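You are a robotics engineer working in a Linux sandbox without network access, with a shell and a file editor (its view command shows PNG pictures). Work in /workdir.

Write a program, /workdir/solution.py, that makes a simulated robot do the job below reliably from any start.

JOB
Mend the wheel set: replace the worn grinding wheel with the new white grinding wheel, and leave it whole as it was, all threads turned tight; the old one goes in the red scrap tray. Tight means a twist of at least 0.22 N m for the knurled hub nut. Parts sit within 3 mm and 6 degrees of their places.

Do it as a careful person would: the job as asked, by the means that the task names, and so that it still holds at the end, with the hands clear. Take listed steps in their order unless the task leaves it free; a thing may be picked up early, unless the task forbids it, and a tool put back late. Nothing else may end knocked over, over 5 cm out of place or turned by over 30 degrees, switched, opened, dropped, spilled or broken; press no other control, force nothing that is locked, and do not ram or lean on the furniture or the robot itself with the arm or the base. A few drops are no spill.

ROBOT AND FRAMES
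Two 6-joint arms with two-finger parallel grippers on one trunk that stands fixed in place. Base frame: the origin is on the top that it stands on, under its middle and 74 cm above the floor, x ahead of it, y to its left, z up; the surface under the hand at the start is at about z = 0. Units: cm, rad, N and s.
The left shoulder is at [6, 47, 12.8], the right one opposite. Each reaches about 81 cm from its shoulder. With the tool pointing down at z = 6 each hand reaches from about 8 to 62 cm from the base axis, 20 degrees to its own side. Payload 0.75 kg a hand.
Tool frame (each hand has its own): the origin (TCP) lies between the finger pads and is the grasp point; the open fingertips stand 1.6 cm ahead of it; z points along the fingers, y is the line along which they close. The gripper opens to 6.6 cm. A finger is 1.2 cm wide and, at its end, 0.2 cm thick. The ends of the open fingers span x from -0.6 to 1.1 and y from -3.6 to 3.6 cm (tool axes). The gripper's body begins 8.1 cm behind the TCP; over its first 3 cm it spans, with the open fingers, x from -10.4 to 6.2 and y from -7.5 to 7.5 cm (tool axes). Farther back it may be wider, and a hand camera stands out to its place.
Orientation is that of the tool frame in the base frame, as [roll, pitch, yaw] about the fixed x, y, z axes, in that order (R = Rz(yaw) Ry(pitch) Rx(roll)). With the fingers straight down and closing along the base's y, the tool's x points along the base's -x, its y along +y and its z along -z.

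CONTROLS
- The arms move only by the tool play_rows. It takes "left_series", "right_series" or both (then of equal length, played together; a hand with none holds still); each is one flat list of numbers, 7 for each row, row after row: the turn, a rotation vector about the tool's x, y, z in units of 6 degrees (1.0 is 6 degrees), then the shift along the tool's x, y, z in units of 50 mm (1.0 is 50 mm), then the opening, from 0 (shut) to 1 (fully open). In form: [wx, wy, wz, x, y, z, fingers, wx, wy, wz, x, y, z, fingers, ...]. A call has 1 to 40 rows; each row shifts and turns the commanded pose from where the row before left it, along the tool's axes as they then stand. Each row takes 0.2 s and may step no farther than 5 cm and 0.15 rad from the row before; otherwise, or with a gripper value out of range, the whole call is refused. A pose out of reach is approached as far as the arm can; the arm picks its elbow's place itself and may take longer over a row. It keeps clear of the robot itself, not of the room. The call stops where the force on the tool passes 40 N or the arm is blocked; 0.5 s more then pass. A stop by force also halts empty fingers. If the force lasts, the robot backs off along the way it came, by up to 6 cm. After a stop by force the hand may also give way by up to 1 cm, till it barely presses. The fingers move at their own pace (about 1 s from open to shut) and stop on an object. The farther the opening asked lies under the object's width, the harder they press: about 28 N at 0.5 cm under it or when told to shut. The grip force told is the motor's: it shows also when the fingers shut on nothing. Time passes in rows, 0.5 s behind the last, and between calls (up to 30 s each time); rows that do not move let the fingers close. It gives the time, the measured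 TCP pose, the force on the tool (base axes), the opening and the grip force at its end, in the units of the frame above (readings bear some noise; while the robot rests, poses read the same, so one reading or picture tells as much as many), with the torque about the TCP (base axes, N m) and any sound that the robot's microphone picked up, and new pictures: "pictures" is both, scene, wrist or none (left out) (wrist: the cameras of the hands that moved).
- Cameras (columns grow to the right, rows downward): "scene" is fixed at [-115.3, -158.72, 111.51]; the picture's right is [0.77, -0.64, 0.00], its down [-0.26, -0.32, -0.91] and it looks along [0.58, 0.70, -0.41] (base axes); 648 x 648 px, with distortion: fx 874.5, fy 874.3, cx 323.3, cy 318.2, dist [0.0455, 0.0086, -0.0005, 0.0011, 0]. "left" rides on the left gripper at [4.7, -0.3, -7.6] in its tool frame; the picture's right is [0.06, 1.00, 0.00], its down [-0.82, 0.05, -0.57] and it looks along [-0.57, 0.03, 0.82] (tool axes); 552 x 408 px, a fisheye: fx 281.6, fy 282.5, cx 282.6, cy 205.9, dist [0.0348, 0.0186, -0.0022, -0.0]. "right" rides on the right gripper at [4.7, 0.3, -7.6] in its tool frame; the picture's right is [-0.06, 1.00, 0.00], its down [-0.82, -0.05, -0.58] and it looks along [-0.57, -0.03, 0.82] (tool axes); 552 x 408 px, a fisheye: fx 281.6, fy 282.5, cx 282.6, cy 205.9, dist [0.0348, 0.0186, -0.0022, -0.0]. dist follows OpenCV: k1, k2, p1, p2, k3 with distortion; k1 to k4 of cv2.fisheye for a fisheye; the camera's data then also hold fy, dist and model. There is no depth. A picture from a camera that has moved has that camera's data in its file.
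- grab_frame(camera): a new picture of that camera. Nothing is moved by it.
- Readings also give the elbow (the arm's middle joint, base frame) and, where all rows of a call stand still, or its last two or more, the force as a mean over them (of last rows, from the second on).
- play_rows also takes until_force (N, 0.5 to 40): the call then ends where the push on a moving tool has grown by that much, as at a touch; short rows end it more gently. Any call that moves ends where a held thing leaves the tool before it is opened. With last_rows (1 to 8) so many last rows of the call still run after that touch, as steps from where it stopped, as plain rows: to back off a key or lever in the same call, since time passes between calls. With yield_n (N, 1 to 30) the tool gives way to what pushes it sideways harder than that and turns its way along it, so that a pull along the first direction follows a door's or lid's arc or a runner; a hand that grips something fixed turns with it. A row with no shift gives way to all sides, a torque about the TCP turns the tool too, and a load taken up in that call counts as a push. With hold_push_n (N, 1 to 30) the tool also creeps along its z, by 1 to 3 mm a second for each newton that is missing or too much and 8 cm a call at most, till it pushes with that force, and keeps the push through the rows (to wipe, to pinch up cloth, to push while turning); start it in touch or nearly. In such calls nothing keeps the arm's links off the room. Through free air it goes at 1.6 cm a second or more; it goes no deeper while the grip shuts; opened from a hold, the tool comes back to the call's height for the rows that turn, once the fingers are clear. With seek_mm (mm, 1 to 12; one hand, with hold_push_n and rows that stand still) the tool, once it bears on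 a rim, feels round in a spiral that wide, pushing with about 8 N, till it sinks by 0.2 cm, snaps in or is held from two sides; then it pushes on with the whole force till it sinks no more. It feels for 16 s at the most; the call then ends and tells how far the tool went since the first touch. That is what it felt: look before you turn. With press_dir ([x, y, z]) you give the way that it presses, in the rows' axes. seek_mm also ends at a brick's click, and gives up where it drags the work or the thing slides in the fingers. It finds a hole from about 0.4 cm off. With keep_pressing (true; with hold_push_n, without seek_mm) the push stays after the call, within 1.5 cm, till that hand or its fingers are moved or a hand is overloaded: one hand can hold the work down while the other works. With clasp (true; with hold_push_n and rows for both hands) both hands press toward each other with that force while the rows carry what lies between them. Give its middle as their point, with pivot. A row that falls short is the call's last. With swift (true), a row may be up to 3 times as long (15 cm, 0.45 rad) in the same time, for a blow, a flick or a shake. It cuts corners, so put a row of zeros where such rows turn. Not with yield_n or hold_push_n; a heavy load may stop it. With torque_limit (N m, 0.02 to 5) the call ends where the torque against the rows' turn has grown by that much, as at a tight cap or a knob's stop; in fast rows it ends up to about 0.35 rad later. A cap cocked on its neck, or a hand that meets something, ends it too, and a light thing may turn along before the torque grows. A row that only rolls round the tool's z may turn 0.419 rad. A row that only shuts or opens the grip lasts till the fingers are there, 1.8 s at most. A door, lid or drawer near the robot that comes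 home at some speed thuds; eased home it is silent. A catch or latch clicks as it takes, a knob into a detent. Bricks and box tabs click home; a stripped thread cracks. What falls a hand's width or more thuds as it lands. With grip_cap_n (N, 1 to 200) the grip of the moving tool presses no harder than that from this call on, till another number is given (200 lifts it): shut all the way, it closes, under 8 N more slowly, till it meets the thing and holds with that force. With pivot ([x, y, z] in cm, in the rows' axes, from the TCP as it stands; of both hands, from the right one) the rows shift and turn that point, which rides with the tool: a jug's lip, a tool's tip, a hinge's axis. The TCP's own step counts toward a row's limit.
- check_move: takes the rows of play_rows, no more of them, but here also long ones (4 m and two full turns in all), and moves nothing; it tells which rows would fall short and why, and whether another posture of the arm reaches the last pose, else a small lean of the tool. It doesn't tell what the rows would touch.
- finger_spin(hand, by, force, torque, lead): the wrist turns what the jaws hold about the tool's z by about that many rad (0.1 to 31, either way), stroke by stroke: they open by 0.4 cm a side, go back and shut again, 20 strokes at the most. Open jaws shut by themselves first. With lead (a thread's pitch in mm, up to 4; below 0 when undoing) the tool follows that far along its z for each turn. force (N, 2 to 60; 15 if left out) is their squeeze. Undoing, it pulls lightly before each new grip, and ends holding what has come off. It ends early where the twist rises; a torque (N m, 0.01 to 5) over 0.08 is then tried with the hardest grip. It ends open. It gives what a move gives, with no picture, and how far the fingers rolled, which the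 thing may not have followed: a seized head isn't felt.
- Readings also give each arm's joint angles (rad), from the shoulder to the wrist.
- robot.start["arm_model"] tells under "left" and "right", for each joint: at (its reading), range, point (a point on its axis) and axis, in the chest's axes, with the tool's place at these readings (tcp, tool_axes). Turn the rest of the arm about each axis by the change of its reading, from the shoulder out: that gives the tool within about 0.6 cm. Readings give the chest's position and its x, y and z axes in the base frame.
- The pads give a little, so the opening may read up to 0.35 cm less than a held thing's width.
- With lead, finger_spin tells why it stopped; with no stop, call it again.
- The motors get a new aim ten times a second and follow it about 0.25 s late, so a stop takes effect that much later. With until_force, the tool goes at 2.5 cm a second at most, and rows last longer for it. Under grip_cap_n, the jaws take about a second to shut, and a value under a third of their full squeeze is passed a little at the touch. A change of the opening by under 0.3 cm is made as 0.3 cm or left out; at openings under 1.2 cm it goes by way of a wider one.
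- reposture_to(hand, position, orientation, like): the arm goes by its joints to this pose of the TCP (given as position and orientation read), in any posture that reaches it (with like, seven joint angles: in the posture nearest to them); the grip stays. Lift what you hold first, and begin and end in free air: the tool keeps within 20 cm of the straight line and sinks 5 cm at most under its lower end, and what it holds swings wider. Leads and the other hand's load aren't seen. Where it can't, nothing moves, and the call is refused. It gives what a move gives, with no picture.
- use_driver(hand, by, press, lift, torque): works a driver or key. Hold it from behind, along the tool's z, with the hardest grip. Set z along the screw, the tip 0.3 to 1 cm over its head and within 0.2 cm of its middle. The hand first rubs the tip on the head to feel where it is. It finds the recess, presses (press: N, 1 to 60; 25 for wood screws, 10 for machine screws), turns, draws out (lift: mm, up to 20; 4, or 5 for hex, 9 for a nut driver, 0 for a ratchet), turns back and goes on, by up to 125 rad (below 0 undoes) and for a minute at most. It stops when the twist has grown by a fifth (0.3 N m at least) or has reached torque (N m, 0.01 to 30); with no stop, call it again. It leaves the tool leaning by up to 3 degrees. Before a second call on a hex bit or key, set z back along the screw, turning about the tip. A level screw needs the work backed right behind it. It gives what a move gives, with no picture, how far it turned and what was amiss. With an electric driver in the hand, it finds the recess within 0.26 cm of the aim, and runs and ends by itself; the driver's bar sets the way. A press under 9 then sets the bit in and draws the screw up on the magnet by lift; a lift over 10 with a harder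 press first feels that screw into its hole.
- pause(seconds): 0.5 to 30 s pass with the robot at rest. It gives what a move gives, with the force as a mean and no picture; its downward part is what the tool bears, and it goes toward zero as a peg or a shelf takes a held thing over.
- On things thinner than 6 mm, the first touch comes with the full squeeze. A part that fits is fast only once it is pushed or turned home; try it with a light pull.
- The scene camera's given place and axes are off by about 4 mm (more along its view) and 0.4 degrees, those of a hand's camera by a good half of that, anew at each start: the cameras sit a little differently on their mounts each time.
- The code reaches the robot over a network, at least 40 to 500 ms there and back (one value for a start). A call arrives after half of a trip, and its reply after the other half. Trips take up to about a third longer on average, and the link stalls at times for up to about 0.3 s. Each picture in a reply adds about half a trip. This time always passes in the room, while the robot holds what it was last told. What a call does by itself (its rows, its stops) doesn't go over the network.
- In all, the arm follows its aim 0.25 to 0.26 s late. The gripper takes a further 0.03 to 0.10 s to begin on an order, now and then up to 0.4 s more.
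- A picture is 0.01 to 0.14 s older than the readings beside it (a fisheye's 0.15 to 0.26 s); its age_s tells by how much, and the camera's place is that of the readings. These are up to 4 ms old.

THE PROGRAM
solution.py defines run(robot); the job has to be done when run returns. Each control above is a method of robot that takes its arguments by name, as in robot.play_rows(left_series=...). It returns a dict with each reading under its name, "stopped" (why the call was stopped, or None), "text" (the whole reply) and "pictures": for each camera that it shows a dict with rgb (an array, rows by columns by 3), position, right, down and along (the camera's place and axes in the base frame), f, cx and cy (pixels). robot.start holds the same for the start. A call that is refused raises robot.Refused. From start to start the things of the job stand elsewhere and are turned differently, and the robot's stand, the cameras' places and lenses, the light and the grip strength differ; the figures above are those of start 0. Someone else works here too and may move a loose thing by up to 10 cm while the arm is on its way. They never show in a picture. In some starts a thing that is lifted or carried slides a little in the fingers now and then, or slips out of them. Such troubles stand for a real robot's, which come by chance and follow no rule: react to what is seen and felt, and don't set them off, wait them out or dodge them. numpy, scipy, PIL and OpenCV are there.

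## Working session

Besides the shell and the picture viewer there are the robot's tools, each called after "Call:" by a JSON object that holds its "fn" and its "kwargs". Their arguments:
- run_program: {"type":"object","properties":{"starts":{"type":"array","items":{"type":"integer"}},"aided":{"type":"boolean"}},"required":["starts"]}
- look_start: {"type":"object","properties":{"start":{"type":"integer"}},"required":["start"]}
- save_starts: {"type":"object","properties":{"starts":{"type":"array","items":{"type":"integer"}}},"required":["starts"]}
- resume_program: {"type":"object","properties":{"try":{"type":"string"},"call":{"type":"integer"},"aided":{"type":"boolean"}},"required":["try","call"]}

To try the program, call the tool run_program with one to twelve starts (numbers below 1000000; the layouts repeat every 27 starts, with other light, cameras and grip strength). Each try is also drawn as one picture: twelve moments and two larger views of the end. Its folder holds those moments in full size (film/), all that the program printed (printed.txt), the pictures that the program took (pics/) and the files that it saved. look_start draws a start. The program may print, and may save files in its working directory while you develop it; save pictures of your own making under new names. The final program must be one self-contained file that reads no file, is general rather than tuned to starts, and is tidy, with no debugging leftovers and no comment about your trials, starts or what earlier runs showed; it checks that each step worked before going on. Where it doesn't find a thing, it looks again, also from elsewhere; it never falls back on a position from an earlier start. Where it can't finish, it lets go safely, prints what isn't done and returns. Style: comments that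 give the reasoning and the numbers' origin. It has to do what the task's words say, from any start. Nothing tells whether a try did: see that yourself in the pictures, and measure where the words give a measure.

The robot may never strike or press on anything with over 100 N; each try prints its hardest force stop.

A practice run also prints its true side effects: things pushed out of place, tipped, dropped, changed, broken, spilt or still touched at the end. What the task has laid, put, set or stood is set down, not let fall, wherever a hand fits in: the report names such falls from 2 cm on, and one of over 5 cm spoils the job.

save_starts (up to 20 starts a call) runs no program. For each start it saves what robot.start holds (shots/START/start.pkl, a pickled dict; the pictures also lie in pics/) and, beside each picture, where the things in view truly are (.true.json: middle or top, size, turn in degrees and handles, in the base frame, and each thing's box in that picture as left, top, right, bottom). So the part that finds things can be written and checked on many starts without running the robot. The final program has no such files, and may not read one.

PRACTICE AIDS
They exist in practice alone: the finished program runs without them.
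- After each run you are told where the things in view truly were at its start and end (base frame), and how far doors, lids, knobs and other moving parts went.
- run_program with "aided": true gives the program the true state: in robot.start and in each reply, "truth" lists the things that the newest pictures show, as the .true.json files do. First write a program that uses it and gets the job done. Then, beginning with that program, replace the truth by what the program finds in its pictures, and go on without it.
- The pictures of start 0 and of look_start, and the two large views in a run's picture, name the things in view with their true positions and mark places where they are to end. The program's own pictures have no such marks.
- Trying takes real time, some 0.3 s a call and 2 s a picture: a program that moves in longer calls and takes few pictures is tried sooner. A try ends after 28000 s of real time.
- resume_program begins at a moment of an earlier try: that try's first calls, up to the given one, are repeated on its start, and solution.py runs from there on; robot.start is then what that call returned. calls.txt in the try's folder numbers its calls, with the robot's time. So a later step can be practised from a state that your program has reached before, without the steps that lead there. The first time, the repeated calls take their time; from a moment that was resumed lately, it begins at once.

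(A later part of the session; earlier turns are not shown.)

```bash
cd /workdir; cat src/30_vision.py src/40_arm.py src/50_room.py
```

```text
# ---------------------------------------------------------------- pictures

# The hull of one finger in the tool frame (x, y beyond its inner tip, z).
FINGER_HULL = np.array([(-0.6, 0, 1.7), (0.7, 0, 1.7), (0.7, 0.3, 1.7), (3.4, 0.4, -4.8), (3.4, 2.9, -4.8),
                        (-3, 0.4, -5.5), (-3, 2.9, -5.5), (-2.4, 0.5, -8), (-2.4, 3, -8), (2, 3, -7)])


def tint(colour):
    """A colour without its brightness; the offset keeps the grain of dark pixels out of it."""
    return unit(colour + 12.0)


def likeness(colour, expected):
    return np.exp(-np.square(tint(colour) - tint(expected)).sum(-1) / 0.04)


def camera_axes(picture):
    left, _, right = np.linalg.svd(np.column_stack([picture[k] for k in ("right", "down", "along")]))
    return left @ right


class View:
    """A picture and where its camera stood.

    A hand's camera stands where the arm's calibrated chain puts it, plus a `slack` (shift and
    turn) of its own; the scene camera has only the slack."""

    def __init__(self, picture, arm=None):
        self.picture, self.arm = picture, arm
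        self.rgb = picture["rgb"].astype(np.float32)
        self.clear = np.ones(self.rgb.shape[:2], bool)
        self.slack = np.zeros(6)
        self.q = None if arm is None else arm.q.copy()
        self.place()
        if arm is not None:
            self.mask_fingers(arm.gap)

    def mounted(self):
        if self.arm is None:
            return np.array(self.picture["position"], float), camera_axes(self.picture)
        p, R = self.arm.chain.pose(self.q)
        error = self.arm.chain.error
        return p + R @ (self.arm.camera_p + error[11:14]), R @ from_rotvec(error[14:]) @ self.arm.camera_R

    def place(self):
        p, R = self.mounted()
        self.p, self.R = p + self.slack[:3], from_rotvec(self.slack[3:]) @ R

    def error_jacobian(self):
        """How the camera shifts and turns with each of the arm's error figures."""
        error, columns = self.arm.chain.error, []
        p, R = self.mounted()
        for i in range(len(error)):
            error[i] += 1e-4
            p1, R1 = self.mounted()
            error[i] -= 1e-4
            columns.append(np.r_[p1 - p, to_rotvec(R1 @ R.T)] / 1e-4)
        return np.array(columns).T

    def mask_fingers(self, gap):
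        p, R = self.arm.chain.pose(self.q)
        mask = np.zeros(self.clear.shape, np.uint8)
        for side in (-1, 1):
            hull = (FINGER_HULL + [0, gap / 2, 0]) * [1, side, 1]
            points = np.array([a + t * (b - a) for a in hull for b in hull for t in (0, 0.25, 0.5)])
            cv2.fillConvexPoly(mask, cv2.convexHull(self.project(points @ R.T + p).astype(np.int32)), 1)
        self.clear = cv2.dilate(mask, np.ones((17, 17), np.uint8)) == 0

    def lens(self, X):
        picture, k = self.picture, self.picture["dist"]
        if picture["model"] == "fisheye":
            r = np.hypot(X[..., 0], X[..., 1]) + 1e-9
            t = np.arctan2(r, X[..., 2])
            s = t * np.polyval([k[3], k[2], k[1], k[0], 1], t * t) / r
            x, y = X[..., 0] * s, X[..., 1] * s
        else:
            a, b = (X[..., i] / np.maximum(X[..., 2], 1e-3) for i in (0, 1))
            r2 = a * a + b * b
            s = np.polyval([k[4], k[1], k[0], 1], r2)
            x = a * s + 2 * k[2] * a * b + k[3] * (r2 + 2 * a * a)
            y = b * s + 2 * k[3] * a * b + k[2] * (r2 + 2 * b * b)
        return np.stack([picture["cx"] + picture["f"] * x, picture["cy"] + picture["fy"] * y], -1)

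    def project(self, P):
        return self.lens((P - self.p) @ self.R)

    def shows(self, uv, border=4):
        """Which pixel places lie in the picture and not behind the hand's own fingers."""
        limit = np.array(self.clear.shape[::-1]) - 1
        inside = ((uv > border) & (uv < limit - border)).all(-1)
        at = np.clip(uv, 0, limit).round().astype(int)
        return inside & self.clear[at[..., 1], at[..., 0]]

    def sample(self, uv, image=None):
        uv = uv.astype(np.float32)
        return cv2.remap(self.rgb if image is None else image, uv[..., 0], uv[..., 1], cv2.INTER_LINEAR,
                         borderMode=cv2.BORDER_REPLICATE)


class Edges:
    """The edges of the things that a view should show, with the colours on their two sides."""

    def __init__(self, view, things, spacing=4.0):
        self.view = view
        pixel, rows = 1 / view.picture["f"], []
        for i, thing in enumerate(things):
            if thing.outlined:
                own, along = thing.outline(view.p, spacing * pixel * np.linalg.norm(thing.p - view.p))
                rows.append(np.column_stack([own, own @ thing.R.T + thing.p, along @ thing.R.T,
                                             np.full(len(own), i)]))
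        rows = np.vstack(rows)
        rows = rows[view.shows(view.project(rows[:, 3:6]))]
        rays = unit(rows[:, 3:6] - view.p)
        across = unit(np.cross(rays, rows[:, 6:9]))
        depth = cast_rays(things, view.p, rays)[0]
        (_, a, face_a), (_, b, face_b), (_, _, wide_a), (_, _, wide_b) = (
            cast_rays(things, view.p, rays + across * pixel * k) for k in (0.7, -0.7, 2.5, -2.5))
        # Keep edges that nothing hides and that have 2.5 pixels of one face on either side.
        keep = ((depth > np.linalg.norm(rows[:, 3:6] - view.p, axis=1) - 0.15) & (face_a != face_b)
                & (face_a == wide_a) & (face_b == wide_b))
        rows, self.a, self.b = rows[keep], a[keep], b[keep]
        self.own, self.P, self.thing = rows[:, :3], rows[:, 3:6], rows[:, 9].astype(int)
        self.uv = view.project(self.P)
        along = unit(view.project(self.P + 0.01 * rows[:, 6:9]) - self.uv)
        self.normal = along[:, ::-1] * [1, -1]
        outward = view.project(self.P + 0.01 * across[keep]) - self.uv
        self.normal *= np.sign((outward * self.normal).sum(1))[:, None]
        self.target, self.score = self.uv, np.zeros(len(rows))
        self.miss = self.weight = self.score

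    def match(self, reach):
        """Find each edge in the picture within `reach` pixels along its normal."""
        if not len(self.uv):
            return
        s = np.arange(-reach - 3, reach + 3.01, 0.5)
        line = self.uv[:, None] + s[:, None] * self.normal[:, None]
        sideways = self.normal[:, None, ::-1] * [1, -1]
        colours = np.mean([self.view.sample(line + k * sideways) for k in (-1.2, 0, 1.2)], 0)
        a = (colours[:, 9:-3] + colours[:, 8:-4] + colours[:, 7:-5]) / 3
        b = (colours[:, 3:-9] + colours[:, 4:-8] + colours[:, 5:-7]) / 3
        step, s = np.linalg.norm(a - b, axis=2), s[6:-6]
        like_a = likeness(colours[:, 11:-1], self.a[:, None])
        like_b = likeness(colours[:, 1:-11], self.b[:, None])
        sense = np.maximum((unit(a - b) * unit(self.a - self.b)[:, None]).sum(2), 0)
        contrast = np.tanh(step / (0.06 * np.linalg.norm(a + b, axis=2) + 5))
        score = contrast * (0.25 + 0.75 * sense) * (0.3 * (like_a + like_b) + 0.4 * like_a * like_b)
        peak = np.pad((step[:, 1:-1] >= step[:, :-2]) & (step[:, 1:-1] > step[:, 2:]), ((0, 0), (1, 1)))
        j = np.clip((score * peak * np.exp(-0.5 * (s / reach) ** 2)).argmax(1), 1, len(s) - 2)
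        i = np.arange(len(j))
        before, at, after = step[i, j - 1], step[i, j], step[i, j + 1]
        offset = s[j] + 0.25 * np.clip((before - after) / np.minimum(before - 2 * at + after, -1e-6), -1, 1)
        self.target = self.uv + offset[:, None] * self.normal
        self.score = (score * peak)[i, j]

    def agreement(self, uv, width):
        """How well the picture bears out the edges at trial places uv (trials, edges, 2)."""
        image = cv2.GaussianBlur(self.view.rgb, (0, 0), 0.4 * width)
        a, b = (self.view.sample(uv + k * width * self.normal, image) for k in (1, -1))
        rise = np.maximum(((a - b) * unit(self.a - self.b)).sum(2), 0)
        contrast = np.tanh(rise / (0.1 * np.linalg.norm(a + b, axis=2) + 8))
        return (contrast * likeness(a, self.a) * likeness(b, self.b)).sum(1)


def adjust(views, things, loose=(), slack=(0.03, 0.001), arms=(), reaches=(6, 4, 3, 2), edges=None):
    """Fit poses so that the things' edges fall on those in the pictures (robust Gauss-Newton).

    loose: (things that move as one, spreads of their shift and turn), one entry for each group.
    slack: spreads (cm, rad) of each hand camera's own shift and turn.
    arms: the arms whose error figures are fitted too.
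    edges: matches to begin with. Returns the matches of each view."""
    first_view, first_arm = 6 * len(loose), 6 * (len(loose) + len(views))
    count = len(ERROR_SPREAD)
    # The scene camera's stated error is 4 mm, more along its view, and 0.4 degrees.
    spreads = np.concatenate([spread for _, spread in loose]
                             + [np.repeat(slack if view.arm else (0.6, 0.008), 3) for view in views]
                             + [ERROR_SPREAD] * len(arms))
    stiffness = 1 / np.maximum(spreads, 1e-6) ** 2
    moved = np.zeros(first_view)
    for reach in reaches:
        if edges is None or reach is not reaches[0]:
            edges = [Edges(view, things) for view in views]
            for found in edges:
                found.match(reach)
        by_error = [view.error_jacobian() if view.arm in arms else None for view in views]
        for _ in range(4):
            H = np.diag(stiffness)
            g = -stiffness * np.concatenate([moved] + [view.slack for view in views]
                                            + [arm.chain.error for arm in arms])
            places, turns = np.array([t.p for t in things]), np.array([t.R for t in things])
            for k, (view, found) in enumerate(zip(views, edges)):
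                P = places[found.thing] + np.einsum("nij,nj->ni", turns[found.thing], found.own)
                uv = view.project(P)
                G = np.stack([((view.project(P + 0.01 * e) - uv) * found.normal).sum(1) / 0.01
                              for e in np.eye(3)], 1)
                found.miss = ((found.target - uv) * found.normal).sum(1)
                found.weight = found.score * (found.score > 0.12) / (1 + (found.miss / (0.3 * reach)) ** 2) ** 2
                J = np.zeros((len(P), len(g)))
                for i, (group, _) in enumerate(loose):
                    of = np.isin(found.thing, [things.index(t) for t in group])
                    J[of, 6 * i:6 * i + 6] = np.hstack([G, np.cross(P - group[0].p, G)])[of]
                camera = -np.hstack([G, np.cross(P - view.p, G)])
                J[:, first_view + 6 * k:first_view + 6 * k + 6] = camera
                if by_error[k] is not None:
                    at = first_arm + count * arms.index(view.arm)
                    J[:, at:at + count] = camera @ by_error[k]
                # Neighbouring edge points share their errors, so each counts as good to a pixel only.
                H += J.T @ (J * found.weight[:, None])
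                g += J.T @ (found.miss * found.weight)
            step = np.linalg.solve(H, g)
            moved += step[:first_view]
            for i, (group, _) in enumerate(loose):
                pivot, turn = group[0].p, from_rotvec(step[6 * i + 3:6 * i + 6])
                for thing in group:
                    thing.p, thing.R = pivot + turn @ (thing.p - pivot) + step[6 * i:6 * i + 3], turn @ thing.R
            for i, arm in enumerate(arms):
                arm.chain.error += step[first_arm + count * i:first_arm + count * (i + 1)]
            for k, view in enumerate(views):
                view.slack += step[first_view + 6 * k:first_view + 6 * k + 6]
                view.place()
    return edges


def aim_view(view, things, degrees):
    """Turn a camera whose pose is only roughly known till the things' edges fall into place."""
    edges = Edges(view, things, 7.0)
    if not len(edges.P):
        return
    rays, best = (edges.P - view.p) @ view.R, np.zeros(3)
    for span, step, width in ((degrees, 1.0, 5), (1.0, 0.4, 3)):
        grid = np.radians(np.arange(-span, span + 0.01, step))
        turns = np.stack(np.meshgrid(grid, grid, grid[::2]), -1).reshape(-1, 3) + best
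        uv = view.lens(rays @ np.swapaxes(from_rotvec(turns), 1, 2))
        best = turns[edges.agreement(uv, width).argmax()]
    view.slack[3:] = to_rotvec(view.R @ from_rotvec(best).T @ view.mounted()[1].T)
    view.place()


# ---------------------------------------------------------------- one arm

# The joints as their readings show them in free moves: how far (rad) a command has to lead before
# the joint overcomes its friction, how that grows with the joint's load (rad per N m), and how far
# the joint gives under the arm's own weight (rad per N m).
FRICTION = np.array([3.2, 8.6, 4.9, 4.3, 4.5, 3.7]) / 1000
FRICTION_BY_LOAD = np.array([0, 1.25, 0.85, 0, 0, 0]) / 1000
SOFTNESS = np.array([0, 2.7, 1.6, 9.4, 4.4, 0]) / 1000
SOFTNESS_TO_LOAD = np.array([0, 4.6, 4.3, 22, 8, 87]) / 1000  # the motors make up for part of the own weight only
FULL_GAP = 6.6


class Arm:
    """Moves one arm in true coordinates.

    Rows are steps of the commanded pose, so that pose is tracked in `aim`. The commands lead the
    wanted joint angles by the friction (`rubbing`, -1 to 1 for each joint) and by `lead`, which
    is learned from the readings and holds the sag."""

    def __init__(self, robot, side):
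        self.robot, self.side = robot, side
        self.as_read, self.chain = Chain(side, robot.start), Chain(side, robot.start)
        self.read(robot.start)
        p, R = self.aim = self.as_read.pose(self.q)
        picture = robot.start["pictures"][side]
        self.camera_p, self.camera_R = R.T @ (picture["position"] - p), R.T @ camera_axes(picture)
        self.opening, self.goal = self.gap, self.q.copy()
        self.rubbing = np.zeros(6)
        self.weight, self.weight_at = 0.0, np.zeros(3)
        self.held = self.in_hand = None

    def read(self, reply):
        """Take over a reply's readings; the pose has finer digits than the joint angles."""
        self.reply, side = reply, self.side
        q = np.delete(reply[side + "_joint angles"], 2)
        p, R = self.as_read.pose(q)
        shift, turn = self.as_read.jacobian(q)
        seen = Rotation.from_euler("xyz", reply[side + "_orientation"]).as_matrix()
        A = np.vstack([shift.T / 0.01, turn.T / 0.0005, np.eye(6) / 0.001])
        b = np.r_[(reply[side + "_position"] - p) / 0.01, to_rotvec(seen @ R.T) / 0.0005, np.zeros(6)]
        self.q = q + np.linalg.lstsq(A, b, rcond=None)[0]
        self.gap = reply[side + "_grip_width"]
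        self.force = np.array(reply[side + "_wrist_force"])

    @property
    def pose(self):
        return self.chain.pose(self.q)

    @property
    def bend(self):
        return 1 if self.goal[4] > 0 else -1

    def spheres(self):
        return hand_spheres(self.gap)

    def lost_aim(self):
        """After a stop the robot sets the commanded pose to the measured one."""
        self.aim, self.goal, self.rubbing = self.as_read.pose(self.q), self.q.copy(), np.zeros(6)

    def command(self, q):
        """The joint angles to ask for so that the arm, coming from its last goal, stops at q."""
        self.rubbing = np.clip(self.rubbing + (q - self.goal) / 0.003, -1, 1)
        self.goal = np.array(q)
        own, (shift, turn) = self.chain.weight_torques(q), self.chain.jacobian(q)
        load = -self.weight / 100 * (shift + np.cross(turn, self.chain.pose(q)[1] @ self.weight_at))[:, 2]
        friction = FRICTION + FRICTION_BY_LOAD * np.abs(own + load)
        return q + friction * self.rubbing - SOFTNESS * own - SOFTNESS_TO_LOAD * load

    def play(self, path, openings=None, **options):
        """Run through joint angles, a row for each. Returns why the robot stopped, or None."""
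        rows = []
        for i, q in enumerate(path):
            if openings is not None:
                self.opening = openings[i]
            ps, Rs = between([self.aim, self.as_read.pose(self.command(q))], 4.5, 0.14)
            for k in range(1, len(ps)):
                rows.append(np.r_[to_rotvec(Rs[k - 1].T @ Rs[k]) / np.radians(6),
                                  (ps[k] - ps[k - 1]) @ Rs[k - 1] / 5, np.clip(self.opening / FULL_GAP, 0, 1)])
            self.aim = ps[-1], Rs[-1]
        for first in range(0, len(rows), 40):
            series = {self.side + "_series": np.ravel(rows[first:first + 40]).tolist()}
            self.read(self.robot.play_rows(**series, **options))
            if self.reply["stopped"] or "out of reach" in self.reply["text"]:
                self.lost_aim()
                return self.reply["stopped"] or "out of reach"
        return None

    def line(self, poses, step=1.5, turn=0.08):
        """Joint angles along straight lines from the present goal through true poses."""
        ps, Rs = between([self.chain.pose(self.goal)] + list(poses), step, turn)
        path = self.chain.solve(ps[1:], Rs[1:], self.bend)
        if (self.chain.margin(path) < 0).any():
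            raise Trouble(f"the {self.side} arm cannot reach a pose")
        return path

    def glide(self, *poses, step=1.5, turn=0.08, **options):
        return self.play(self.line(poses, step, turn), **options)

    def settle(self, p=None, R=None, within=0.1, tries=4):
        """In free air: go to a pose (the goal, if none is given) and correct what is still lacking."""
        stopped = p is not None and self.glide((p, R))
        goal = self.goal.copy()
        for _ in range(tries):
            (p, R), (now_p, now_R) = self.as_read.pose(goal), self.as_read.pose(self.q)
            shift, turn = now_p - p, to_rotvec(now_R @ R.T)
            if stopped or np.linalg.norm(shift) > 2.0:
                raise Trouble(f"the {self.side} hand met something")
            if np.linalg.norm(shift) < within and np.linalg.norm(turn) < 0.1 * within:
                break
            # The commanded pose is not where it was thought to be, by about as much as the hand is off.
            self.aim = self.aim[0] + 0.7 * shift, from_rotvec(0.7 * turn) @ self.aim[1]
            self.goal = self.q.copy()
            stopped = self.play([goal, goal])

    def swing(self, q):
        """Go to joint angles by the joints, which also passes through a straight wrist."""
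        command = self.command(q)
        p, R = self.as_read.pose(command)
        self.read(self.robot.reposture_to(
            hand=self.side, position=p.tolist(), orientation=Rotation.from_matrix(R).as_euler("xyz").tolist(),
            like=np.insert(command, 2, 0).tolist()))
        self.aim = p, R
        if self.reply["stopped"]:
            self.lost_aim()
        return self.reply["stopped"]

    def fingers(self, opening, rows=1, **options):
        self.rubbing = np.zeros(6)
        return self.play([self.goal] * rows, np.linspace(self.gap, opening, rows + 1)[1:], **options)

    def rest(self):
        """Take the lead for the friction off: a joint that stands with it creeps on by that much."""
        self.rubbing = np.zeros(6)
        return self.play([self.goal] * 2)

    def look(self):
        """A picture from this hand, taken when the arm has rested for longer than the picture's age."""
        self.rest()
        return View(self.robot.grab_frame(camera=self.side)["pictures"][self.side], self)


# ---------------------------------------------------------------- keeping clear

WALL = 60.0  # the wall beside the bench begins this far from the robot's middle


class Room:
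    """The arms and all that they have to keep clear of."""

    def __init__(self, arms):
        self.arms = arms
        self.things = [Thing("mast foot", (0, 0, 0), outlined=False),
                       Thing("mast", (0, 0, 7), about(1, -0.3), outlined=False)]

    def distance(self, P, skip=()):
        found = [P[..., 2], WALL - np.abs(P[..., 1])]
        return np.min(found + [thing.distance(P) for thing in self.things if thing not in skip], 0)

    def clearance(self, arm, q, gap, touching=(), load=None):
        """For each posture: the least distance from the arm and its load to anything else.

        touching: the things that the fingers and the load are meant to come close to.
        load: spheres in the tool frame."""
        q = np.atleast_2d(q)
        hand = hand_spheres(gap)
        hand = hand if load is None else np.vstack([load, hand])
        P, radii = arm_spheres(arm.chain, np.nan_to_num(q), hand)
        count, tips = len(hand), len(hand) - BODY_SPHERES
        found = [self.distance(P, touching) - radii]
        found += [thing.distance(P[:, tips:]) - radii[tips:] for thing in touching]
        own = P[:, count:count + 8]  # the upper arm and the elbow's half of the forearm
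        found.append(sphere_gaps(P[:, :count], radii[:count], own, radii[count:count + 8]))
        for other in self.arms:
            found.append(base_distance(P[:, :count], other.chain.shoulder) - radii[:count])
            if other is not arm:
                found.append(sphere_gaps(P, radii, *arm_spheres(other.chain, other.q, other.spheres())) - 1)
        least = np.concatenate(found, 1).min(1)
        return np.where(arm.chain.margin(q) > 0.04, least, -9.0)
```

```bash
cd /workdir; cat dev/build.sh dev/dbg.py dev/exp_common.py dev/exp1.py dev/layouts.py dev/feas.py dev/mont.py
```

```text
#!/bin/sh
# usage: build.sh [extra files]
cd /workdir; cat src/*.py "$@" > solution.py; python3 -m py_compile solution.py


import pickle, os, time, threading
T0=time.time(); ALARM=[600]
def _watch():
    while time.time()-T0<ALARM[0]: threading.Event().wait(2)
    log('WATCHDOG'); os._exit(3)
threading.Thread(target=_watch,daemon=True).start()
np.set_printoptions(precision=2, suppress=True, linewidth=190)
NAMES={'pink grinding wheel':'pink wheel','white grinding wheel':'white wheel','worn grinding wheel':'worn wheel','steel flange':'flange','brass thrust collar':'collar','knurled hub nut':'nut','green wheel spacer':'spacer','wheel rest':'rest','red scrap tray':'tray'}
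def log(*a):
    with open('log.txt','a') as f: print(*a,file=f)
class Spy:
    """counts calls, keeps the newest truth"""
    def __init__(s,robot,n=0): s.r=robot; s.start=robot.start; s.Refused=robot.Refused; s.n=n; s.truth=robot.start.get('truth',[]); s.t=0
    def __getattr__(s,name):
        def f(**kw):
            d=getattr(s.r,name)(**kw); s.n+=1
            if d.get('truth'): s.truth=d['truth']
            s.t=d.get('time_s',s.t)
            extra=[l for l in d['text'].split('\n') if not l.startswith(('left_','right_','chest','time_s','taken','left joints','right joints','truth'))]
            if extra or d['stopped']: log('   #%d %s'%(s.n,name),d['stopped'] or '',[e[:400] for e in extra if e not in str(d['stopped'])])
            return d
        return f
def true_of(spy,name):
    return [t for t in spy.truth if NAMES.get(t['name'])==name]
def draw(view,edges=None,k=1):
    im=cv2.resize(view.picture['rgb'][:,:,::-1],None,fx=k,fy=k,interpolation=cv2.INTER_CUBIC)
    if edges is not None:
        for (u,v),w in zip(edges.target-edges.miss[:,None]*edges.normal,edges.weight): cv2.circle(im,(int((u+.5)*k),int((v+.5)*k)),int(k>1),(0,255,0) if w>0.08 else (0,0,255),-1)
    return im

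def say(A,tag=''):
    p,R=A.pose; gp,gR=A.chain.pose(A.goal)
    log(tag,'#%d'%A.robot.n,A.side,'p',p,'err',p-gp,'rot',np.degrees(to_rotvec(R@gR.T)),'gap',A.gap,'F',A.force,'M',A.reply[A.side+'_moment'])
def tr(robot,*names):
    robot.grab_frame(camera='scene')
    log('    truth',[(n,t['centre'],t['tilt'],t['yaw']) for n in names for t in true_of(robot,n)])
def save(robot,state,tag):
    for a in state['arms'].values(): a.robot=None
    pickle.dump((state,robot.n),open(tag+'.pkl','wb'))
    for a in state['arms'].values(): a.robot=robot
    log('saved',tag,'call',robot.n)
def load(robot,path):
    import sys
    class U(pickle.Unpickler):
        def find_class(s,m,n): return globals()[n] if n in('Arm','Chain','Thing','View','Job','Edges') else super().find_class(m,n)
    state,n=U(open(path,'rb')).load(); robot=Spy(robot,n)
    for a in state['arms'].values():
        a.robot=robot; a.__dict__.setdefault('weight',0.); a.__dict__.setdefault('weight_at',np.zeros(3))
    return robot,state
def go(A,p,R,bend=None):
    qs=[A.chain.solve(np.array(p,float),R,b) for b in((1,-1) if bend is None else (bend,))]; qs=[q for q in qs if A.chain.margin(q)>0.03]
    A.swing(min(qs,key=lambda q:np.abs(q-A.q).sum()))
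def rim(c,z,az,tilt,roll,back=0,r=6.4):
    u=heading(np.radians(az)); tilt=np.radians(tilt); R=axes(-u*np.cos(tilt)-UP*np.sin(tilt),roll*np.cross(UP,u))
    return np.r_[c[:2],z]+u*(r+back),R
def down(az): return axes(-UP,heading(np.radians(az)))
def boot():
    import sys,types
    m=types.ModuleType(__name__); m.__dict__.update(globals()); sys.modules[__name__]=m
def roll(A,to,dz=0.0,step=0.4,**opt):
    """pure wrist roll to q6=to"""
    n=int(np.ceil(abs(to-A.goal[5])/step)); d=(to-A.goal[5])/n*A.chain.sign
    row=[0,0,d/np.radians(6),0,0,0,A.opening/FULL_GAP]
    A.read(A.robot.play_rows(**{A.side+'_series':row*n},**opt))
    if A.reply['stopped']: A.lost_aim(); return A.reply['stopped']
    A.aim=(A.aim[0],A.aim[1]@about(2,d*n)); A.goal=A.goal.copy(); A.goal[5]=to
def ring_to(A,name,src,zgrip,dst,az,ztop=21.5,az2=None):
    """src, dst: foot positions"""
    robot=A.robot; az2=az if az2 is None else az2
    if src is not None:
        A.fingers(6.6); A.glide((np.r_[src[:2],ztop],down(az)),step=3,turn=.13); A.settle(); A.settle(src+UP*zgrip,down(az)); say(A,'at '+name); A.look()
        A.fingers(0); say(A,'shut'); tr(robot,name)
    p,R=A.chain.pose(A.goal)
    r=A.glide((np.r_[p[:2],ztop],R),step=0.5); say(A,'lifted '+str(r)); tr(robot,name); A.look()
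    A.glide((np.r_[dst[:2],ztop],down(az2)),step=3,turn=.13); A.settle(dst+UP*(zgrip+1),down(az2)); say(A,'over'); tr(robot,name)
    r=A.glide((dst+UP*(zgrip-0.1),down(az2)),step=0.3); say(A,'down '+str(r)); tr(robot,name)
    A.fingers(6.6); say(A,'open'); tr(robot,name); A.glide((dst+UP*8,down(az2))); A.look(); A.glide((np.r_[dst[:2],ztop],down(az2)),step=3)
def truth_room(robot,state):
    room=Room(list(state['arms'].values())); robot.grab_frame(camera='scene'); T={}
    S=state['S']; T['hub']=Thing('hub',S); k=0
    for t in robot.truth:
        n=NAMES.get(t['name'])
        if n: k+=n=='rest'; T[n+(str(k) if n=='rest' else '')]=Thing(n,t['centre'][:2]+[t['foot_top_z'][0]],about(2,np.radians(t['yaw'])))
        if t['name']=='leaflet':
            y=np.radians(t['yaw']+90); T['leaflet']=Thing('leaflet',np.r_[t['centre'][:2],0]-9.65*heading(y),about(2,y)@about(1,0.54),outlined=False)
    room.things+=list(T.values()); return room,T
def chk(room,A,poses,touching=(),gap=None,load=None):
    path=A.line(poses); c=room.clearance(A,path,A.gap if gap is None else gap,touching,load).min(); log('   clearance %.2f'%c)
    if c<0: raise Trouble('would collide')

def lag(A,tag=''): log('   ',tag,'q',A.q,'joint lag mrad',((A.goal-A.q)*1000).round(),'rub',A.rubbing)
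def tipped(c,z,az,tilt,roll,r=6.4,back=0):
    """hand with its fingertips at radius r-1.6 and height z"""
    p,R=rim(c,z,az,tilt,roll,back,r-1.6); return p-1.6*R[:,2],R
def handtilt(A): return round(-np.degrees(np.arcsin(A.pose[1][2,2])),2)
def run(robot):
    import sys,types
    m=types.ModuleType(__name__); m.__dict__.update(globals()); sys.modules[__name__]=m
    robot=Spy(robot); arms={s:Arm(robot,s) for s in('left','right')}; L,Rr=arms['left'],arms['right']
    S=np.r_[true_of(robot,'pink wheel')[0]['centre'][:2],0]
    things=[Thing('hub',S)]+[Thing(n,S+UP*SEATS[n]) for n in SEATS if n!='white wheel']
    for n in('white wheel','rest','tray'):
        for t in true_of(robot,n): things.append(Thing(NAMES[t['name']],t['centre'][:2]+[t['foot_top_z'][0]],about(2,np.radians(t['yaw']))))
    things+=[Thing('mast foot',[0,0,0],outlined=False),Thing('mast',[0,0,7],about(1,-0.3),outlined=False)]
    views=[]; edges=[]
    for A,sg in((L,1),(Rr,-1)):
        for dp,z,x in(((0,14,27),(0,-.2,-1),(0,1,0)),((10,12,25),(-.2,-.2,-1),(1,.3,0)),((-6,14,26),(0,-.3,-1),(-1,1,0)),((6,18,28),(0,-1,-.8),(1,0,0)),((-3,18,28),(0,-1,-.9),(-1,0,0)),((0,16,24),(0,-1,-1.6),(0,1,0))):
            f=np.array([1,sg,1]); go(A,S+f*dp,axes(f*z,f*np.array(x,float)),1)
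            V=A.look(); aim_view(V,things,9); edges+=adjust([V],things,slack=(2,.1),reaches=(10,7,5,3)); views.append(V)
        go(A,[30,47*sg,32],down(180),1)
    for V in views: V.slack[:]=0; V.place()
    edges=adjust(views,things,arms=[L,Rr],reaches=(100,),edges=edges); edges=adjust(views,things,arms=[L,Rr],reaches=(5,3,2))
    log('inl',np.array([np.mean(e.weight>.08) for e in edges]))
    for A in(L,Rr): e=A.chain.error; log(np.degrees(e[:6]),e[6:9],np.degrees(e[9:11]),e[11:14],np.degrees(e[14:]))
    state=dict(arms=arms,things=things,S=S); save(robot,state,'cal')
    A=L; go(A,S+UP*23,down(135),1); A.settle(); say(A,'hover'); A.look()
    A.settle(S+UP*16.6,down(135)); say(A,'at nut'); A.look()
    A.fingers(0); say(A,'shut'); A.look(); tr(robot,'nut')
    save(robot,state,'nut')
    d=robot.finger_spin(hand='left',by=-6.3,lead=-2.0,force=28); A.read(d); say(A,'spun'); tr(robot,'nut')
    d=robot.finger_spin(hand='left',by=-25,lead=-2.0,force=20); A.read(d); say(A,'spun'); tr(robot,'nut'); A.look()
import json,pickle,numpy as np
def layout(s):
    seen={}
    for c in ['scene','left','right']:
        for t in json.load(open(f'/workdir/shots/{s}/pics/000_{c}.true.json'))['things']:
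            seen[(t['name'],tuple(t.get('centre',t.get('top'))))]=t
    g=lambda n:[t for k,t in seen.items() if k[0]==n]
    n=g('knurled hub nut')[0]; S=np.array(n['centre'][:2]); sg=1 if n['yaw']<0 else -1
    tr=g('red scrap tray'); lf=g('leaflet')
    return dict(S=S,sg=sg,white=np.array(g('white grinding wheel')[0]['centre'][:2]),rests=[S+sg*np.array([15,16]),S+sg*np.array([1,31])],
      tray=(np.array(tr[0]['centre'][:2]),tr[0]['yaw']) if tr else (np.array([15,-22.]),-80),leaf=(np.array(lf[0]['centre'][:2]),lf[0]['yaw']) if lf else (S+sg*np.array([33,0]),-90*sg),start=pickle.load(open(f'/workdir/shots/{s}/start.pkl','rb')))
import sys; sys.path.insert(0,'dev'); exec(open('src/10_geometry.py').read()); from layouts import layout
def cyl(P,c,r,z0,z1): return box_distance(np.stack([np.hypot(P[...,0]-c[0],P[...,1]-c[1])-r,np.abs(P[...,2]-(z0+z1)/2)-(z1-z0)/2],-1))
def box(P,c,yaw,size): return box_distance(np.abs((P-np.r_[c,size[2]/2])@about(2,np.radians(yaw)))-np.array(size)/2)
def clear(ch,q,gap,obs):
    H=hand_spheres(gap); P,r=arm_spheres(ch,np.nan_to_num(q),H); n=len(H)
    D=[P[...,2]+0.8,61-np.abs(P[...,1]),cyl(P,(0,0),5,0,12),rod_distance(P,(0,0,8),(-15,0,56),2.5)]+[o(P) for o in obs]
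    d=(np.min(D,0)-r).min(1); sh=ch.shoulder
    d=np.minimum(d,(np.min([cyl(P[:,:n],sh,6.5,0,9),cyl(P[:,:n],sh,10.5,0,1.5),box(P[:,:n],sh[:2]-[14,0],0,(13,11,6))],0)-r[:n]).min(1))
    d=np.minimum(d,(np.linalg.norm(P[:,:n,None]-P[:,None,n:n+9],axis=-1)-r[:n,None]-r[n:n+9]).min((1,2))+1)
    return np.where((ch.margin(q)>0.06)&(np.abs(q[:,4])>0.25),d,-9)
def rim(c,z,az,tilt,roll,back=0):
    u=heading(az); zz=-u*np.cos(tilt)-UP*np.sin(tilt); R=axes(zz,roll*np.cross(UP,u))
    return np.r_[c,z]+u*(6.4+back),R
def scan(ch,c,poses,obs):
    out=[]
    for az in range(0,360,15):
        best=-9
        for roll in(1,-1):
            for bend in(1,-1):
                d=9; qs=[]
                for z,tilt,back,gap in poses:
                    p,R=rim(c,z,np.radians(az),np.radians(tilt),roll,back); q=ch.solve(p[None],R[None],bend); qs.append(q[0]); d=min(d,clear(ch,q,gap,obs)[0])
                    if d<0: break
                if d>0 and np.abs(np.diff(qs,axis=0)).max()>2.5: d=-1
                best=max(best,d)
        out.append('.' if best<0.3 else str(min(9,int(best))))
    return ''.join(out)
print(' '*3,'pink off'.ljust(24),'rest1'.ljust(24),'rest2'.ljust(24),'white pick'.ljust(24),'white on z9'.ljust(24),'worn off'.ljust(24))
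for s in range(27):
    L=layout(s); W,T=[Chain(x,L['start']) for x in(('left','right') if L['sg']>0 else ('right','left'))]
    rest=lambda c:lambda P:np.minimum(cyl(P,c,4.5,0,.6),cyl(P,c,2.8,0,4))
    wh=lambda c:lambda P:cyl(P,c,7.5,3.4,4.7)
    lc,ly=L['leaf']
    def leaf(P):
        X=(P-np.r_[lc,0])@about(2,np.radians(ly)); return np.maximum(np.maximum(np.abs(X[...,0])-21,X[...,2]-26.5),(-9.65-X[...,1]+X[...,2]*0.6)*0.85)
    base=[leaf,lambda P:box(P,L['tray'][0],L['tray'][1],(20,22,3)),lambda P:box(P,L['S'],0,(12,12,1.1))]+[rest(c) for c in L['rests']]+[rest(L['white'])]
    worn=lambda P:cyl(P,L['S'],7.5,6.9,8.2); sp=lambda P:cyl(P,L['S'],2.9,0,17)
    pick=[(6.5,15,0,6.6),(6.5,15,3.5,6.6),(12,15,0,1.3)]
    print('%2d'%s,scan(W,L['S'],[(11.35,0,0,2.6),(11.35,0,4,2.6),(19.5,0,0,1.3)],base+[wh(L['white']),wh(L['rests'][0]),sp]),
      scan(W,L['rests'][0],pick,base+[wh(L['white']),worn,sp]),scan(W,L['rests'][1],pick,base+[wh(L['white']),worn,sp]),
      scan(W,L['white'],pick,base+[wh(L['rests'][0]),sp]),scan(W,L['S'],[(9,0,0,4),(9,0,4,4),(19.5,0,0,1.3)],base+[wh(L['rests'][0]),sp]),
      scan(T,L['S'],[(7.9,3,0,3),(7.9,3,3.5,3),(19.5,0,0,1.3)],base+[wh(L['white']),wh(L['rests'][0]),sp]),L['sg'])
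import sys,cv2,numpy as np
def mont(files,cols,out='/tmp/m.png',scale=1.0):
    ims=[cv2.imread(f) if isinstance(f,str) else f for f in files]
    ims=[cv2.resize(i,None,fx=scale,fy=scale,interpolation=cv2.INTER_AREA if scale<1 else cv2.INTER_CUBIC) for i in ims]
    h=max(i.shape[0] for i in ims); w=max(i.shape[1] for i in ims)
    rows=(len(ims)+cols-1)//cols; M=np.zeros((rows*h,cols*w,3),np.uint8)
    for k,i in enumerate(ims):
        if isinstance(files[k],str): cv2.putText(i,files[k].split('/')[-1][:-4],(4,14),0,0.5,(0,255,255),1)
        M[k//cols*h:k//cols*h+i.shape[0],k%cols*w:k%cols*w+i.shape[1]]=i
    cv2.imwrite(out,M)
if __name__=='__main__': mont(sys.argv[3:],int(sys.argv[1]),scale=float(sys.argv[2]))
```

```bash
cd /workdir; for i in 3 5 6 7 8 9 10; do echo "#### exp$i"; cat dev/exp$i.py; done; ls shots/0 shots/0/pics; cat shots/0/pics/*scene*.true.json | head -c 2500
```

```text
#### exp3
def ring_to(room,A,T,src,zgrip,dst,az,ztop=21.5):
    robot=A.robot; name=T.name
    if src is not None:
        A.glide((np.r_[src[:2],ztop],down(az)),step=3,turn=.13); A.settle(src+UP*zgrip,down(az)); say(A,'at '+name)
        A.fingers(0); say(A,'shut')
    p,R=A.chain.pose(A.goal); u=unit(dst-np.r_[p[:2],0])
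    way=[(np.r_[p[:2],ztop],R),(np.r_[p[:2],ztop]+7*u,down(az)),(dst+UP*14,down(az)),(dst+UP*(zgrip+1),down(az))]
    chk(room,A,way[1:] if 0 else way,[T,TT['hub'],TT['flange'],TT['pink wheel'],TT['collar']],6.6)
    A.glide(way[0],step=0.7); say(A,'lifted'); A.glide(*way[1:],step=2.5); say(A,'over')
    r=A.glide((dst+UP*(zgrip-0.1),down(az)),step=0.3); say(A,'down '+str(r)); tr(robot,name)
    A.fingers(6.6); A.glide(way[2],way[1],step=2.5); T.p=dst; tr(robot,name)
def run(robot):
    global TT
    boot(); robot,state=load(robot,'/workdir/runs/010_start2/off.pkl'); A=state['arms']['left']; B=state['arms']['right']; S=state['S']
    A.lead*=0; B.lead*=0
    room,T=truth_room(robot,state); TT=T
    p,R=A.chain.pose(A.goal)
    A.glide((p+UP*4,R),step=0.4); say(A,'up'); roll(A,0.)
    p,R=A.chain.pose(A.goal); A.glide((p,down(180)))
    ring_to(room,A,T['nut'],None,1.8,np.array([35,9.,0]),180)
    ring_to(room,A,T['collar'],S+UP*13.6,1.9,np.array([34,0.,0]),180)
    ring_to(room,A,T['flange'],S+UP*12.0,1.9,np.array([42,14.,0]),180)
    save(robot,state,'rings')
    go(A,*rim(S,20,85,0,1,4),1); A.fingers(3.5); A.settle(*rim(S,11.35,85,0,1,4)); say(A,'before'); A.look()
    A.settle(*rim(S,11.35,85,0,1)); say(A,'in'); A.look()
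    go(B,S+[8,-16,19],axes([-.3,1,-.0],[0,0,1.])); B.look()
    save(robot,state,'pink')
    A.fingers(0); say(A,'shut'); tr(robot,'pink wheel'); A.look(); B.look()
    for z in(11.9,12.5,13.2,14,15,16,17.5,19.5):
        r=A.glide(rim(S,z,85,0,1),step=.3); say(A,'lift %s'%z); lag(A); tr(robot,'pink wheel')
        if r: break
    A.look(); B.look(); save(robot,state,'lifted')
#### exp5
def run(robot):
    boot(); robot,state=load(robot,'/workdir/runs/015_start2/pink.pkl'); A=state['arms']['left']; B=state['arms']['right']; S=state['S']
    A.fingers(0); say(A,'shut')
    for z,t in((11.4,-3),(11.7,-5.5),(12.3,-5.5),(13.2,-5.5),(14.5,-5.5),(16,-5.5),(18,-5.5),(19.5,-5.5)):
        r=A.glide(tipped(S,z,85,t,1),step=.3,turn=.02); say(A,'lift %s tilt %s'%(z,handtilt(A))); lag(A); tr(robot,'pink wheel')
        if r: break
    if not r:
        A.settle(); say(A,'settled %s'%handtilt(A)); tr(robot,'pink wheel'); A.look(); B.look()
        A.read(robot.pause(seconds=10)); say(A,'later %s'%handtilt(A)); tr(robot,'pink wheel'); A.look(); B.look()
    save(robot,state,'lifted')
#### exp6
def run(robot):
    boot(); robot,state=load(robot,'/workdir/runs/016_start2/lifted.pkl'); A=state['arms']['left']; B=state['arms']['right']; S=state['S']
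    room,T=truth_room(robot,state)
    A.lead*=0; A.weight=5; A.weight_at=np.array([0,0,6.5])
    A.glide(tipped(S,18.5,85,-2,1),step=.3,turn=.02); say(A,'ff'); lag(A); A.settle(); say(A,'settled'); tr(robot,'pink wheel')
    for off in([.25,0,0],[0,.3,0]):
      for z in(18.5,17,16,15.2,14.4,13.4,12.4):
        r=A.glide(tipped(S+off,z,85,-2,1),step=.25,turn=.02); say(A,'down %s tilt %s'%(z,handtilt(A))); tr(robot,'pink wheel')
        if r or A.pose[0][2]>z+.8: break
      r=A.glide(tipped(S,18.5,85,-2,1),step=.3); say(A,'up tilt %s'%(handtilt(A))); tr(robot,'pink wheel')
      if r: return
    c=T['rest1'].p if T['rest1'].p[0]>30 else [t.p for t in T.values() if t.name=='rest' and t.p[0]>30][0]; log('rest',c)
    way=[tipped(S,19.5,85,-2,1),tipped(c,17,80,14,1),tipped(c,8,80,14,1)]
    chk(room,A,way,[T['pink wheel'],T['hub']]); A.glide(*way,step=1.2,turn=.05); say(A,'over rest'); lag(A); A.settle(); say(A); tr(robot,'pink wheel')
    B.look(); save(robot,state,'over')
    for z,w in((6.9,5),(6.3,4),(5.9,2.5)):
        A.weight=w; A.glide(tipped(c,z,80,14,1),step=.2); say(A,'down %s tilt %s'%(z,handtilt(A))); tr(robot,'pink wheel')
    B.look()
    for g in(2,3,4.5,6.6):
        A.fingers(g,2); A.weight=1; say(A,'open'); tr(robot,'pink wheel')
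    B.look(); A.weight=0
    A.glide(tipped(c,5.9,80,14,1,back=4.5),step=.5); say(A,'back'); tr(robot,'pink wheel'); B.look()
    A.glide(tipped(c,18,80,14,1,back=4.5),step=2)
    save(robot,state,'parked')
#### exp7
def run(robot):
    boot(); robot,state=load(robot,'/workdir/runs/017_start2/parked.pkl'); A=state['arms']['left']; B=state['arms']['right']; S=state['S']
    room,T=truth_room(robot,state); A.lead*=0
    go(B,[30,-30,25],down(180),1)
    go(A,S+UP*21.5,down(180),1); A.settle(S+UP*10.9,down(180)); say(A,'at spacer'); A.look(); A.fingers(0); say(A,'shut')
    A.glide((S+UP*21.5,down(180)),step=.7); say(A,'lifted'); tr(robot,'spacer'); A.look()
    dst=np.array([43,5.,0]); way=[(S+[7,0,21],down(180)),(dst+UP*14,down(90)),(dst+UP*2.6,down(90))]; chk(room,A,way,[T['spacer'],T['hub']],6.6)
    A.glide(*way,step=2); A.fingers(6.6); A.glide(way[1],step=3); tr(robot,'spacer'); T['spacer'].p=dst
    go(A,[25,35,30],down(180),1)
    az=-90; go(B,*tipped(S,20,az,3,1,5.8,4)); B.fingers(3.2); chk(room,B,[tipped(S,7.7,az,3,1,5.8,4),tipped(S,7.55,az,3,1,5.8)],[T['worn wheel']])
    B.glide(tipped(S,9,az,3,1,5.8,4)); B.settle(*tipped(S,7.7,az,3,1,5.8,4)); say(B,'before'); B.look()
    B.settle(*tipped(S,7.55,az,2.5,1,5.8)); say(B,'in'); B.look(); save(robot,state,'worn')
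    B.fingers(0); say(B,'shut'); tr(robot,'worn wheel'); B.weight_at=np.array([0,0,5.8])
    for z,t,w in((7.9,1.5,3),(8.3,.5,5),(9.5,-1,5),(11,-1.5,5),(14,-1.5,5),(19,-1.5,5)):
        B.weight=w; r=B.glide(tipped(S,z,az,t,1,5.8),step=.3,turn=.02); say(B,'lift %s tilt %s'%(z,handtilt(B))); tr(robot,'worn wheel')
        if r: return
    c=T['tray'].p; az=20; log(c,B.q)
    best=[]
    for az in range(-180,180,15):
        way=[tipped(S+[0,-8,0],20,-90,5,1,5.8),tipped(c,16,az,28,1,5.8),tipped(c,7,az,28,1,5.8),tipped(c,4.8,az,42,1,5.8)]
        try: best.append((room.clearance(B,B.line(way),6.6,[T['tray'],T['worn wheel'],T['hub']]).min(),az))
        except Trouble: pass
    log(best); az=max(best)[1]
    B.glide(tipped(S+[0,-8,0],20,-90,5,1,5.8),tipped(c,16,az,28,1,5.8),tipped(c,8,az,28,1,5.8),step=1.2,turn=.05); say(B,'over'); tr(robot,'worn wheel')
    for z,w in((7,5),(6.6,3)):
        B.weight=w; B.glide(tipped(c,z,az,28,1,5.8),step=.2); say(B,'down'); tr(robot,'worn wheel')
    B.fingers(6.6,6); B.weight=2; say(B,'open'); tr(robot,'worn wheel'); B.look()
    B.glide(tipped(c,4.8,az,42,1,5.8,-.8),step=.4,turn=.04); say(B,'tilted'); tr(robot,'worn wheel'); B.look(); B.weight=0
    for b in(0,1,2,3):
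        B.glide(tipped(c,4.9+.2*b,az,42,1,5.8,b),step=.3); say(B,'back'); tr(robot,'worn wheel')
    B.glide(tipped(c,16,az,42,1,5.8,4)); B.look(); tr(robot,'worn wheel','tray')
    save(robot,state,'scrapped')
#### exp8
def run(robot):
    boot(); robot,state=load(robot,'/workdir/runs/018_start2/worn.pkl'); A=state['arms']['left']; B=state['arms']['right']; S=state['S']
    room,T=truth_room(robot,state); az=-90
    B.fingers(0); B.weight_at=np.array([0,0,5.8])
    for z,t,w in((8.3,.5,5),(19,-1.5,5)):
        B.weight=w; r=B.glide(tipped(S,z,az,t,1,5.8),step=.4,turn=.02); say(B,'lift %s tilt %s'%(z,handtilt(B)))
    c=T['tray'].p; az=-75
    B.glide(tipped(S+[0,-8,0],20,-90,5,1,5.8),tipped(c,16,az,28,1,5.8),tipped(c,8,az,28,1,5.8),step=1.2,turn=.05); say(B,'over'); lag(B)
    for z,w in((7.5,5),(7,5),(6.6,5),(6.2,5)):
        B.weight=w; B.glide(tipped(c,z,az,28,1,5.8),step=.2); say(B,'down'); lag(B); log(B.aim[0],B.reply['text'])
    tr(robot,'worn wheel')
    B.glide(tipped(c,10,az,28,1,5.8),step=.5); say(B,'up'); lag(B)
    B.glide(tipped(c,10,az+40,28,1,5.8),step=1); say(B,'round'); lag(B)
    for z,w in((8,5),(7,5),(6.6,5),(6.2,5)):
        B.weight=w; B.glide(tipped(c,z,az+40,28,1,5.8),step=.2); say(B,'down'); lag(B)
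    tr(robot,'worn wheel')
#### exp9
def cen(robot,n): robot.grab_frame(camera='scene'); return np.array(true_of(robot,n)[0]['centre'])
def wheel_on(A,B,room,T,S,name,azp,azs,zend):
    robot=A.robot; c=cen(robot,name); r=5.8
    go(A,*tipped(c,17,azp,14,1,r,4.5),1); A.fingers(6.6); chk(room,A,[tipped(c,5.7,azp,14,1,r,4.5),tipped(c,5.7,azp,14,1,r)],[T[name]])
    A.glide(tipped(c,5.7,azp,14,1,r,4.5)); A.settle(); A.look(); A.glide(tipped(c,5.7,azp,14,1,r),step=.6); say(A,'in'); tr(robot,name)
    A.weight_at=np.array([0,0,r]); A.weight=1.5; A.fingers(1.5,5); A.fingers(0); say(A,'shut'); tr(robot,name)
    A.weight=5; A.glide(tipped(c,9,azp,14,1,r),step=.5); say(A,'up'); tr(robot,name)
    way=[tipped(c,19,azp,5,1,r),tipped(S,19.5,azs,-1.5,1,r),tipped(S,18.3,azs,-1.5,1,r)]; chk(room,A,way,[T[name],T['hub']]); A.glide(*way,step=1.2,turn=.05); A.settle()
    A.look(); B.look(); off=(S-cen(robot,name))*[1,1,0]; log('off',off); A.settle(*tipped(S+off,18.3,azs,-1.5,1,r)); tr(robot,name)
    for z in(16,14,12,10.5,9.7):
        z=max(z,zend); A.glide(tipped(S+off,z,azs,-1.5,1,r),step=.3,turn=.02); say(A,'down %s tilt %s'%(z,handtilt(A))); tr(robot,name)
        if z==zend: break
    A.weight=2
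    for g in((2.5,4,5.5,6.6) if zend<11 else (2,2.6)): A.fingers(g,2); tr(robot,name)
    A.weight=0; A.glide(tipped(S+off,zend,azs,-1.5,1,r,4.5),step=.6); say(A,'out'); tr(robot,name); A.glide(tipped(S,21,azs,-1.5,1,r,4.5),step=2); T[name].p=S+UP*SEATS[name]
def ring_on(A,room,T,S,name,grip,az,off=0):
    robot=A.robot; c=cen(robot,name)*[1,1,0]
    go(A,S+[8,8,24],down(az),1); A.fingers(6.6); A.glide((c+UP*13,down(az)),step=3); A.glide((c+UP*(grip+2),down(az)),step=2); A.settle(c+UP*grip,down(az)); A.fingers(0); say(A,'shut '+name)
    way=[(c+UP*13,down(az)),(S+unit(c-S)*9+UP*20,down(180)),(S+UP*(17.6+grip),down(180))]; chk(room,A,way,[T[name],T['hub']]); A.glide(*way,step=2); A.settle(); A.look()
    o=(S-cen(robot,name))*[1,1,0]+off; log('off',o); A.settle(S+o+UP*(17.6+grip),down(180)); tr(robot,name)
    for z in(16,14.2,SEATS[name]) if name!='nut' else (16.2,15.7):
        A.glide((S+o+UP*(z+grip),down(180)),step=.3); say(A,'down %s'%z); tr(robot,name)
    if name=='nut': return
    A.fingers(6.6); A.glide((S+UP*21,down(180)),step=1.5); tr(robot,name); T[name].p=S+UP*SEATS[name]
def run(robot):
    boot(); robot,state=load(robot,'/workdir/runs/020_start2/white.pkl'); A=state['arms']['left']; B=state['arms']['right']; S=state['S']
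    ALARM[0]=900; room,T=truth_room(robot,state)
    ring_on(A,room,T,S,'spacer',2.6,90,[.2,0,0])
    wheel_on(A,B,room,T,S,'pink wheel',80,80,11.5); save(robot,state,'pink')
    ring_on(A,room,T,S,'flange',1.9,180); ring_on(A,room,T,S,'collar',1.9,180,[0,.25,0]); save(robot,state,'collar')
    ring_on(A,room,T,S,'nut',1.9,180); A.look(); save(robot,state,'nut')
    for k in range(7):
        roll(A,-2.85,**{}) if 0 else None
        z=cen(robot,'nut')[2]+.9; p,R=A.chain.pose(A.goal)
        if k: A.fingers(6.2); roll(A,2.85); p,R=A.chain.pose(A.goal); A.settle(np.r_[S[:2],z],R); A.fingers(0)
        p,R=A.chain.pose(A.goal); A.glide((np.r_[p[:2],z-.25],R)); say(A,'push')
        r=roll(A,-2.85,torque_limit=.3); say(A,'rolled'); tr(robot,'nut'); log(A.q,A.reply['text'][-300:])
        if r: break
    save(robot,state,'snug')
    for k in range(8):
        roll(A,A.goal[5]-.02); say(A,'tighten'); log('  lag',A.goal[5]-A.q[5]); tr(robot,'nut')
        if abs(A.reply['left_moment'][2])>.55: break

#### exp10
def run(robot):
    boot(); robot,state=load(robot,'/workdir/runs/021_start2/snug.pkl'); A=state['arms']['left']; S=state['S']
    def step(d):
        roll(A,A.goal[5]+d); robot.grab_frame(camera='left'); log('q6 %.1f'%np.degrees(A.q[5]),'lag %.3f'%(A.goal[5]-A.q[5]),'M',A.reply['left_moment'][2],'gap',A.gap,[(t['yaw'],t['centre'][2]) for n in('nut','collar','pink wheel') for t in true_of(robot,n)])
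    for k in range(7): step(-.05)
    log('back')
    for k in range(9): step(.05)
    log('on')
    for k in range(22):
        step(-.08)
        if abs(A.reply['left_moment'][2])>1.3: break
shots/0:
pics
start.pkl

shots/0/pics:
000_left.json
000_left.png
000_left.true.json
000_right.json
000_right.png
000_right.true.json
000_scene.json
000_scene.png
000_scene.true.json
{"time_s": 0.0, "things": [{"name": "white grinding wheel", "centre": [6.0, 18.5, 4.1], "size": [15.0, 15.0, 1.3], "yaw": -85.0, "tilt": 0, "foot_top_z": [3.4, 4.7], "box": [218, 342, 273, 371]}, {"name": "pink grinding wheel", "centre": [18.0, -2.5, 11.4], "size": [15.0, 15.0, 1.3], "yaw": -90.0, "tilt": 0, "foot_top_z": [10.7, 12.0], "box": [300, 332, 358, 362]}, {"name": "steel flange", "centre": [18.0, -2.5, 12.8], "size": [5.8, 5.8, 1.6], "yaw": -90.0, "tilt": 0, "foot_top_z": [12.0, 13.6], "box": [318, 335, 341, 349]}, {"name": "brass thrust collar", "centre": [18.0, -2.5, 14.4], "size": [4.5, 4.5, 1.5], "yaw": -90.0, "tilt": 0, "foot_top_z": [13.6, 15.1], "box": [321, 335, 338, 342]}, {"name": "knurled hub nut", "centre": [18.0, -2.5, 16.2], "size": [5.0, 5.0, 2.0], "yaw": -90.0, "tilt": 0, "foot_top_z": [15.2, 17.2], "box": [320, 322, 339, 337]}, {"name": "worn grinding wheel", "centre": [18.0, -2.5, 7.6], "size": [15.0, 15.0, 1.3], "yaw": -90.0, "tilt": 0, "foot_top_z": [6.9, 8.2], "box": [300, 353, 358, 375]}, {"name": "scrap", "top": [23.5, -22.7, 0.4], "size": [19.4, 21.4], "yaw": -57.0}, {"name": "wheel rest", "centre": [33.0, 13.5, 2.3], "size": [9.0, 9.0, 4.5], "yaw": -90.0, "tilt": 0, "foot_top_z": [0.0, 4.5]}, {"name": "red scrap tray", "centre": [23.5, -22.7, 1.5], "size": [20.0, 22.0, 3.0], "yaw": -57.0, "tilt": 0, "foot_top_z": [0.0, 3.0], "box": [348, 372, 444, 430]}, {"name": "leaflet",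 "centre": [50.5, -7.2, 13.3], "size": [42.0, 19.3, 26.5], "yaw": -89.0, "tilt": 0, "foot_top_z": [0.0, 26.5], "box": [353, 252, 507, 394]}, {"name": "wheel rest", "centre": [19.0, 28.5, 2.3], "size": [9.0, 9.0, 4.5], "yaw": -90.0, "tilt": 0, "foot_top_z": [0.0, 4.5], "box": [248, 329, 278, 349]}, {"name": "wheel rest", "centre": [6.0, 18.5, 2.3], "size": [9.0, 9.0, 4.5], "yaw": -110.0, "tilt": 0, "foot_top_z": [0.0, 4.5], "box": [230, 353, 256, 377]}]}
```

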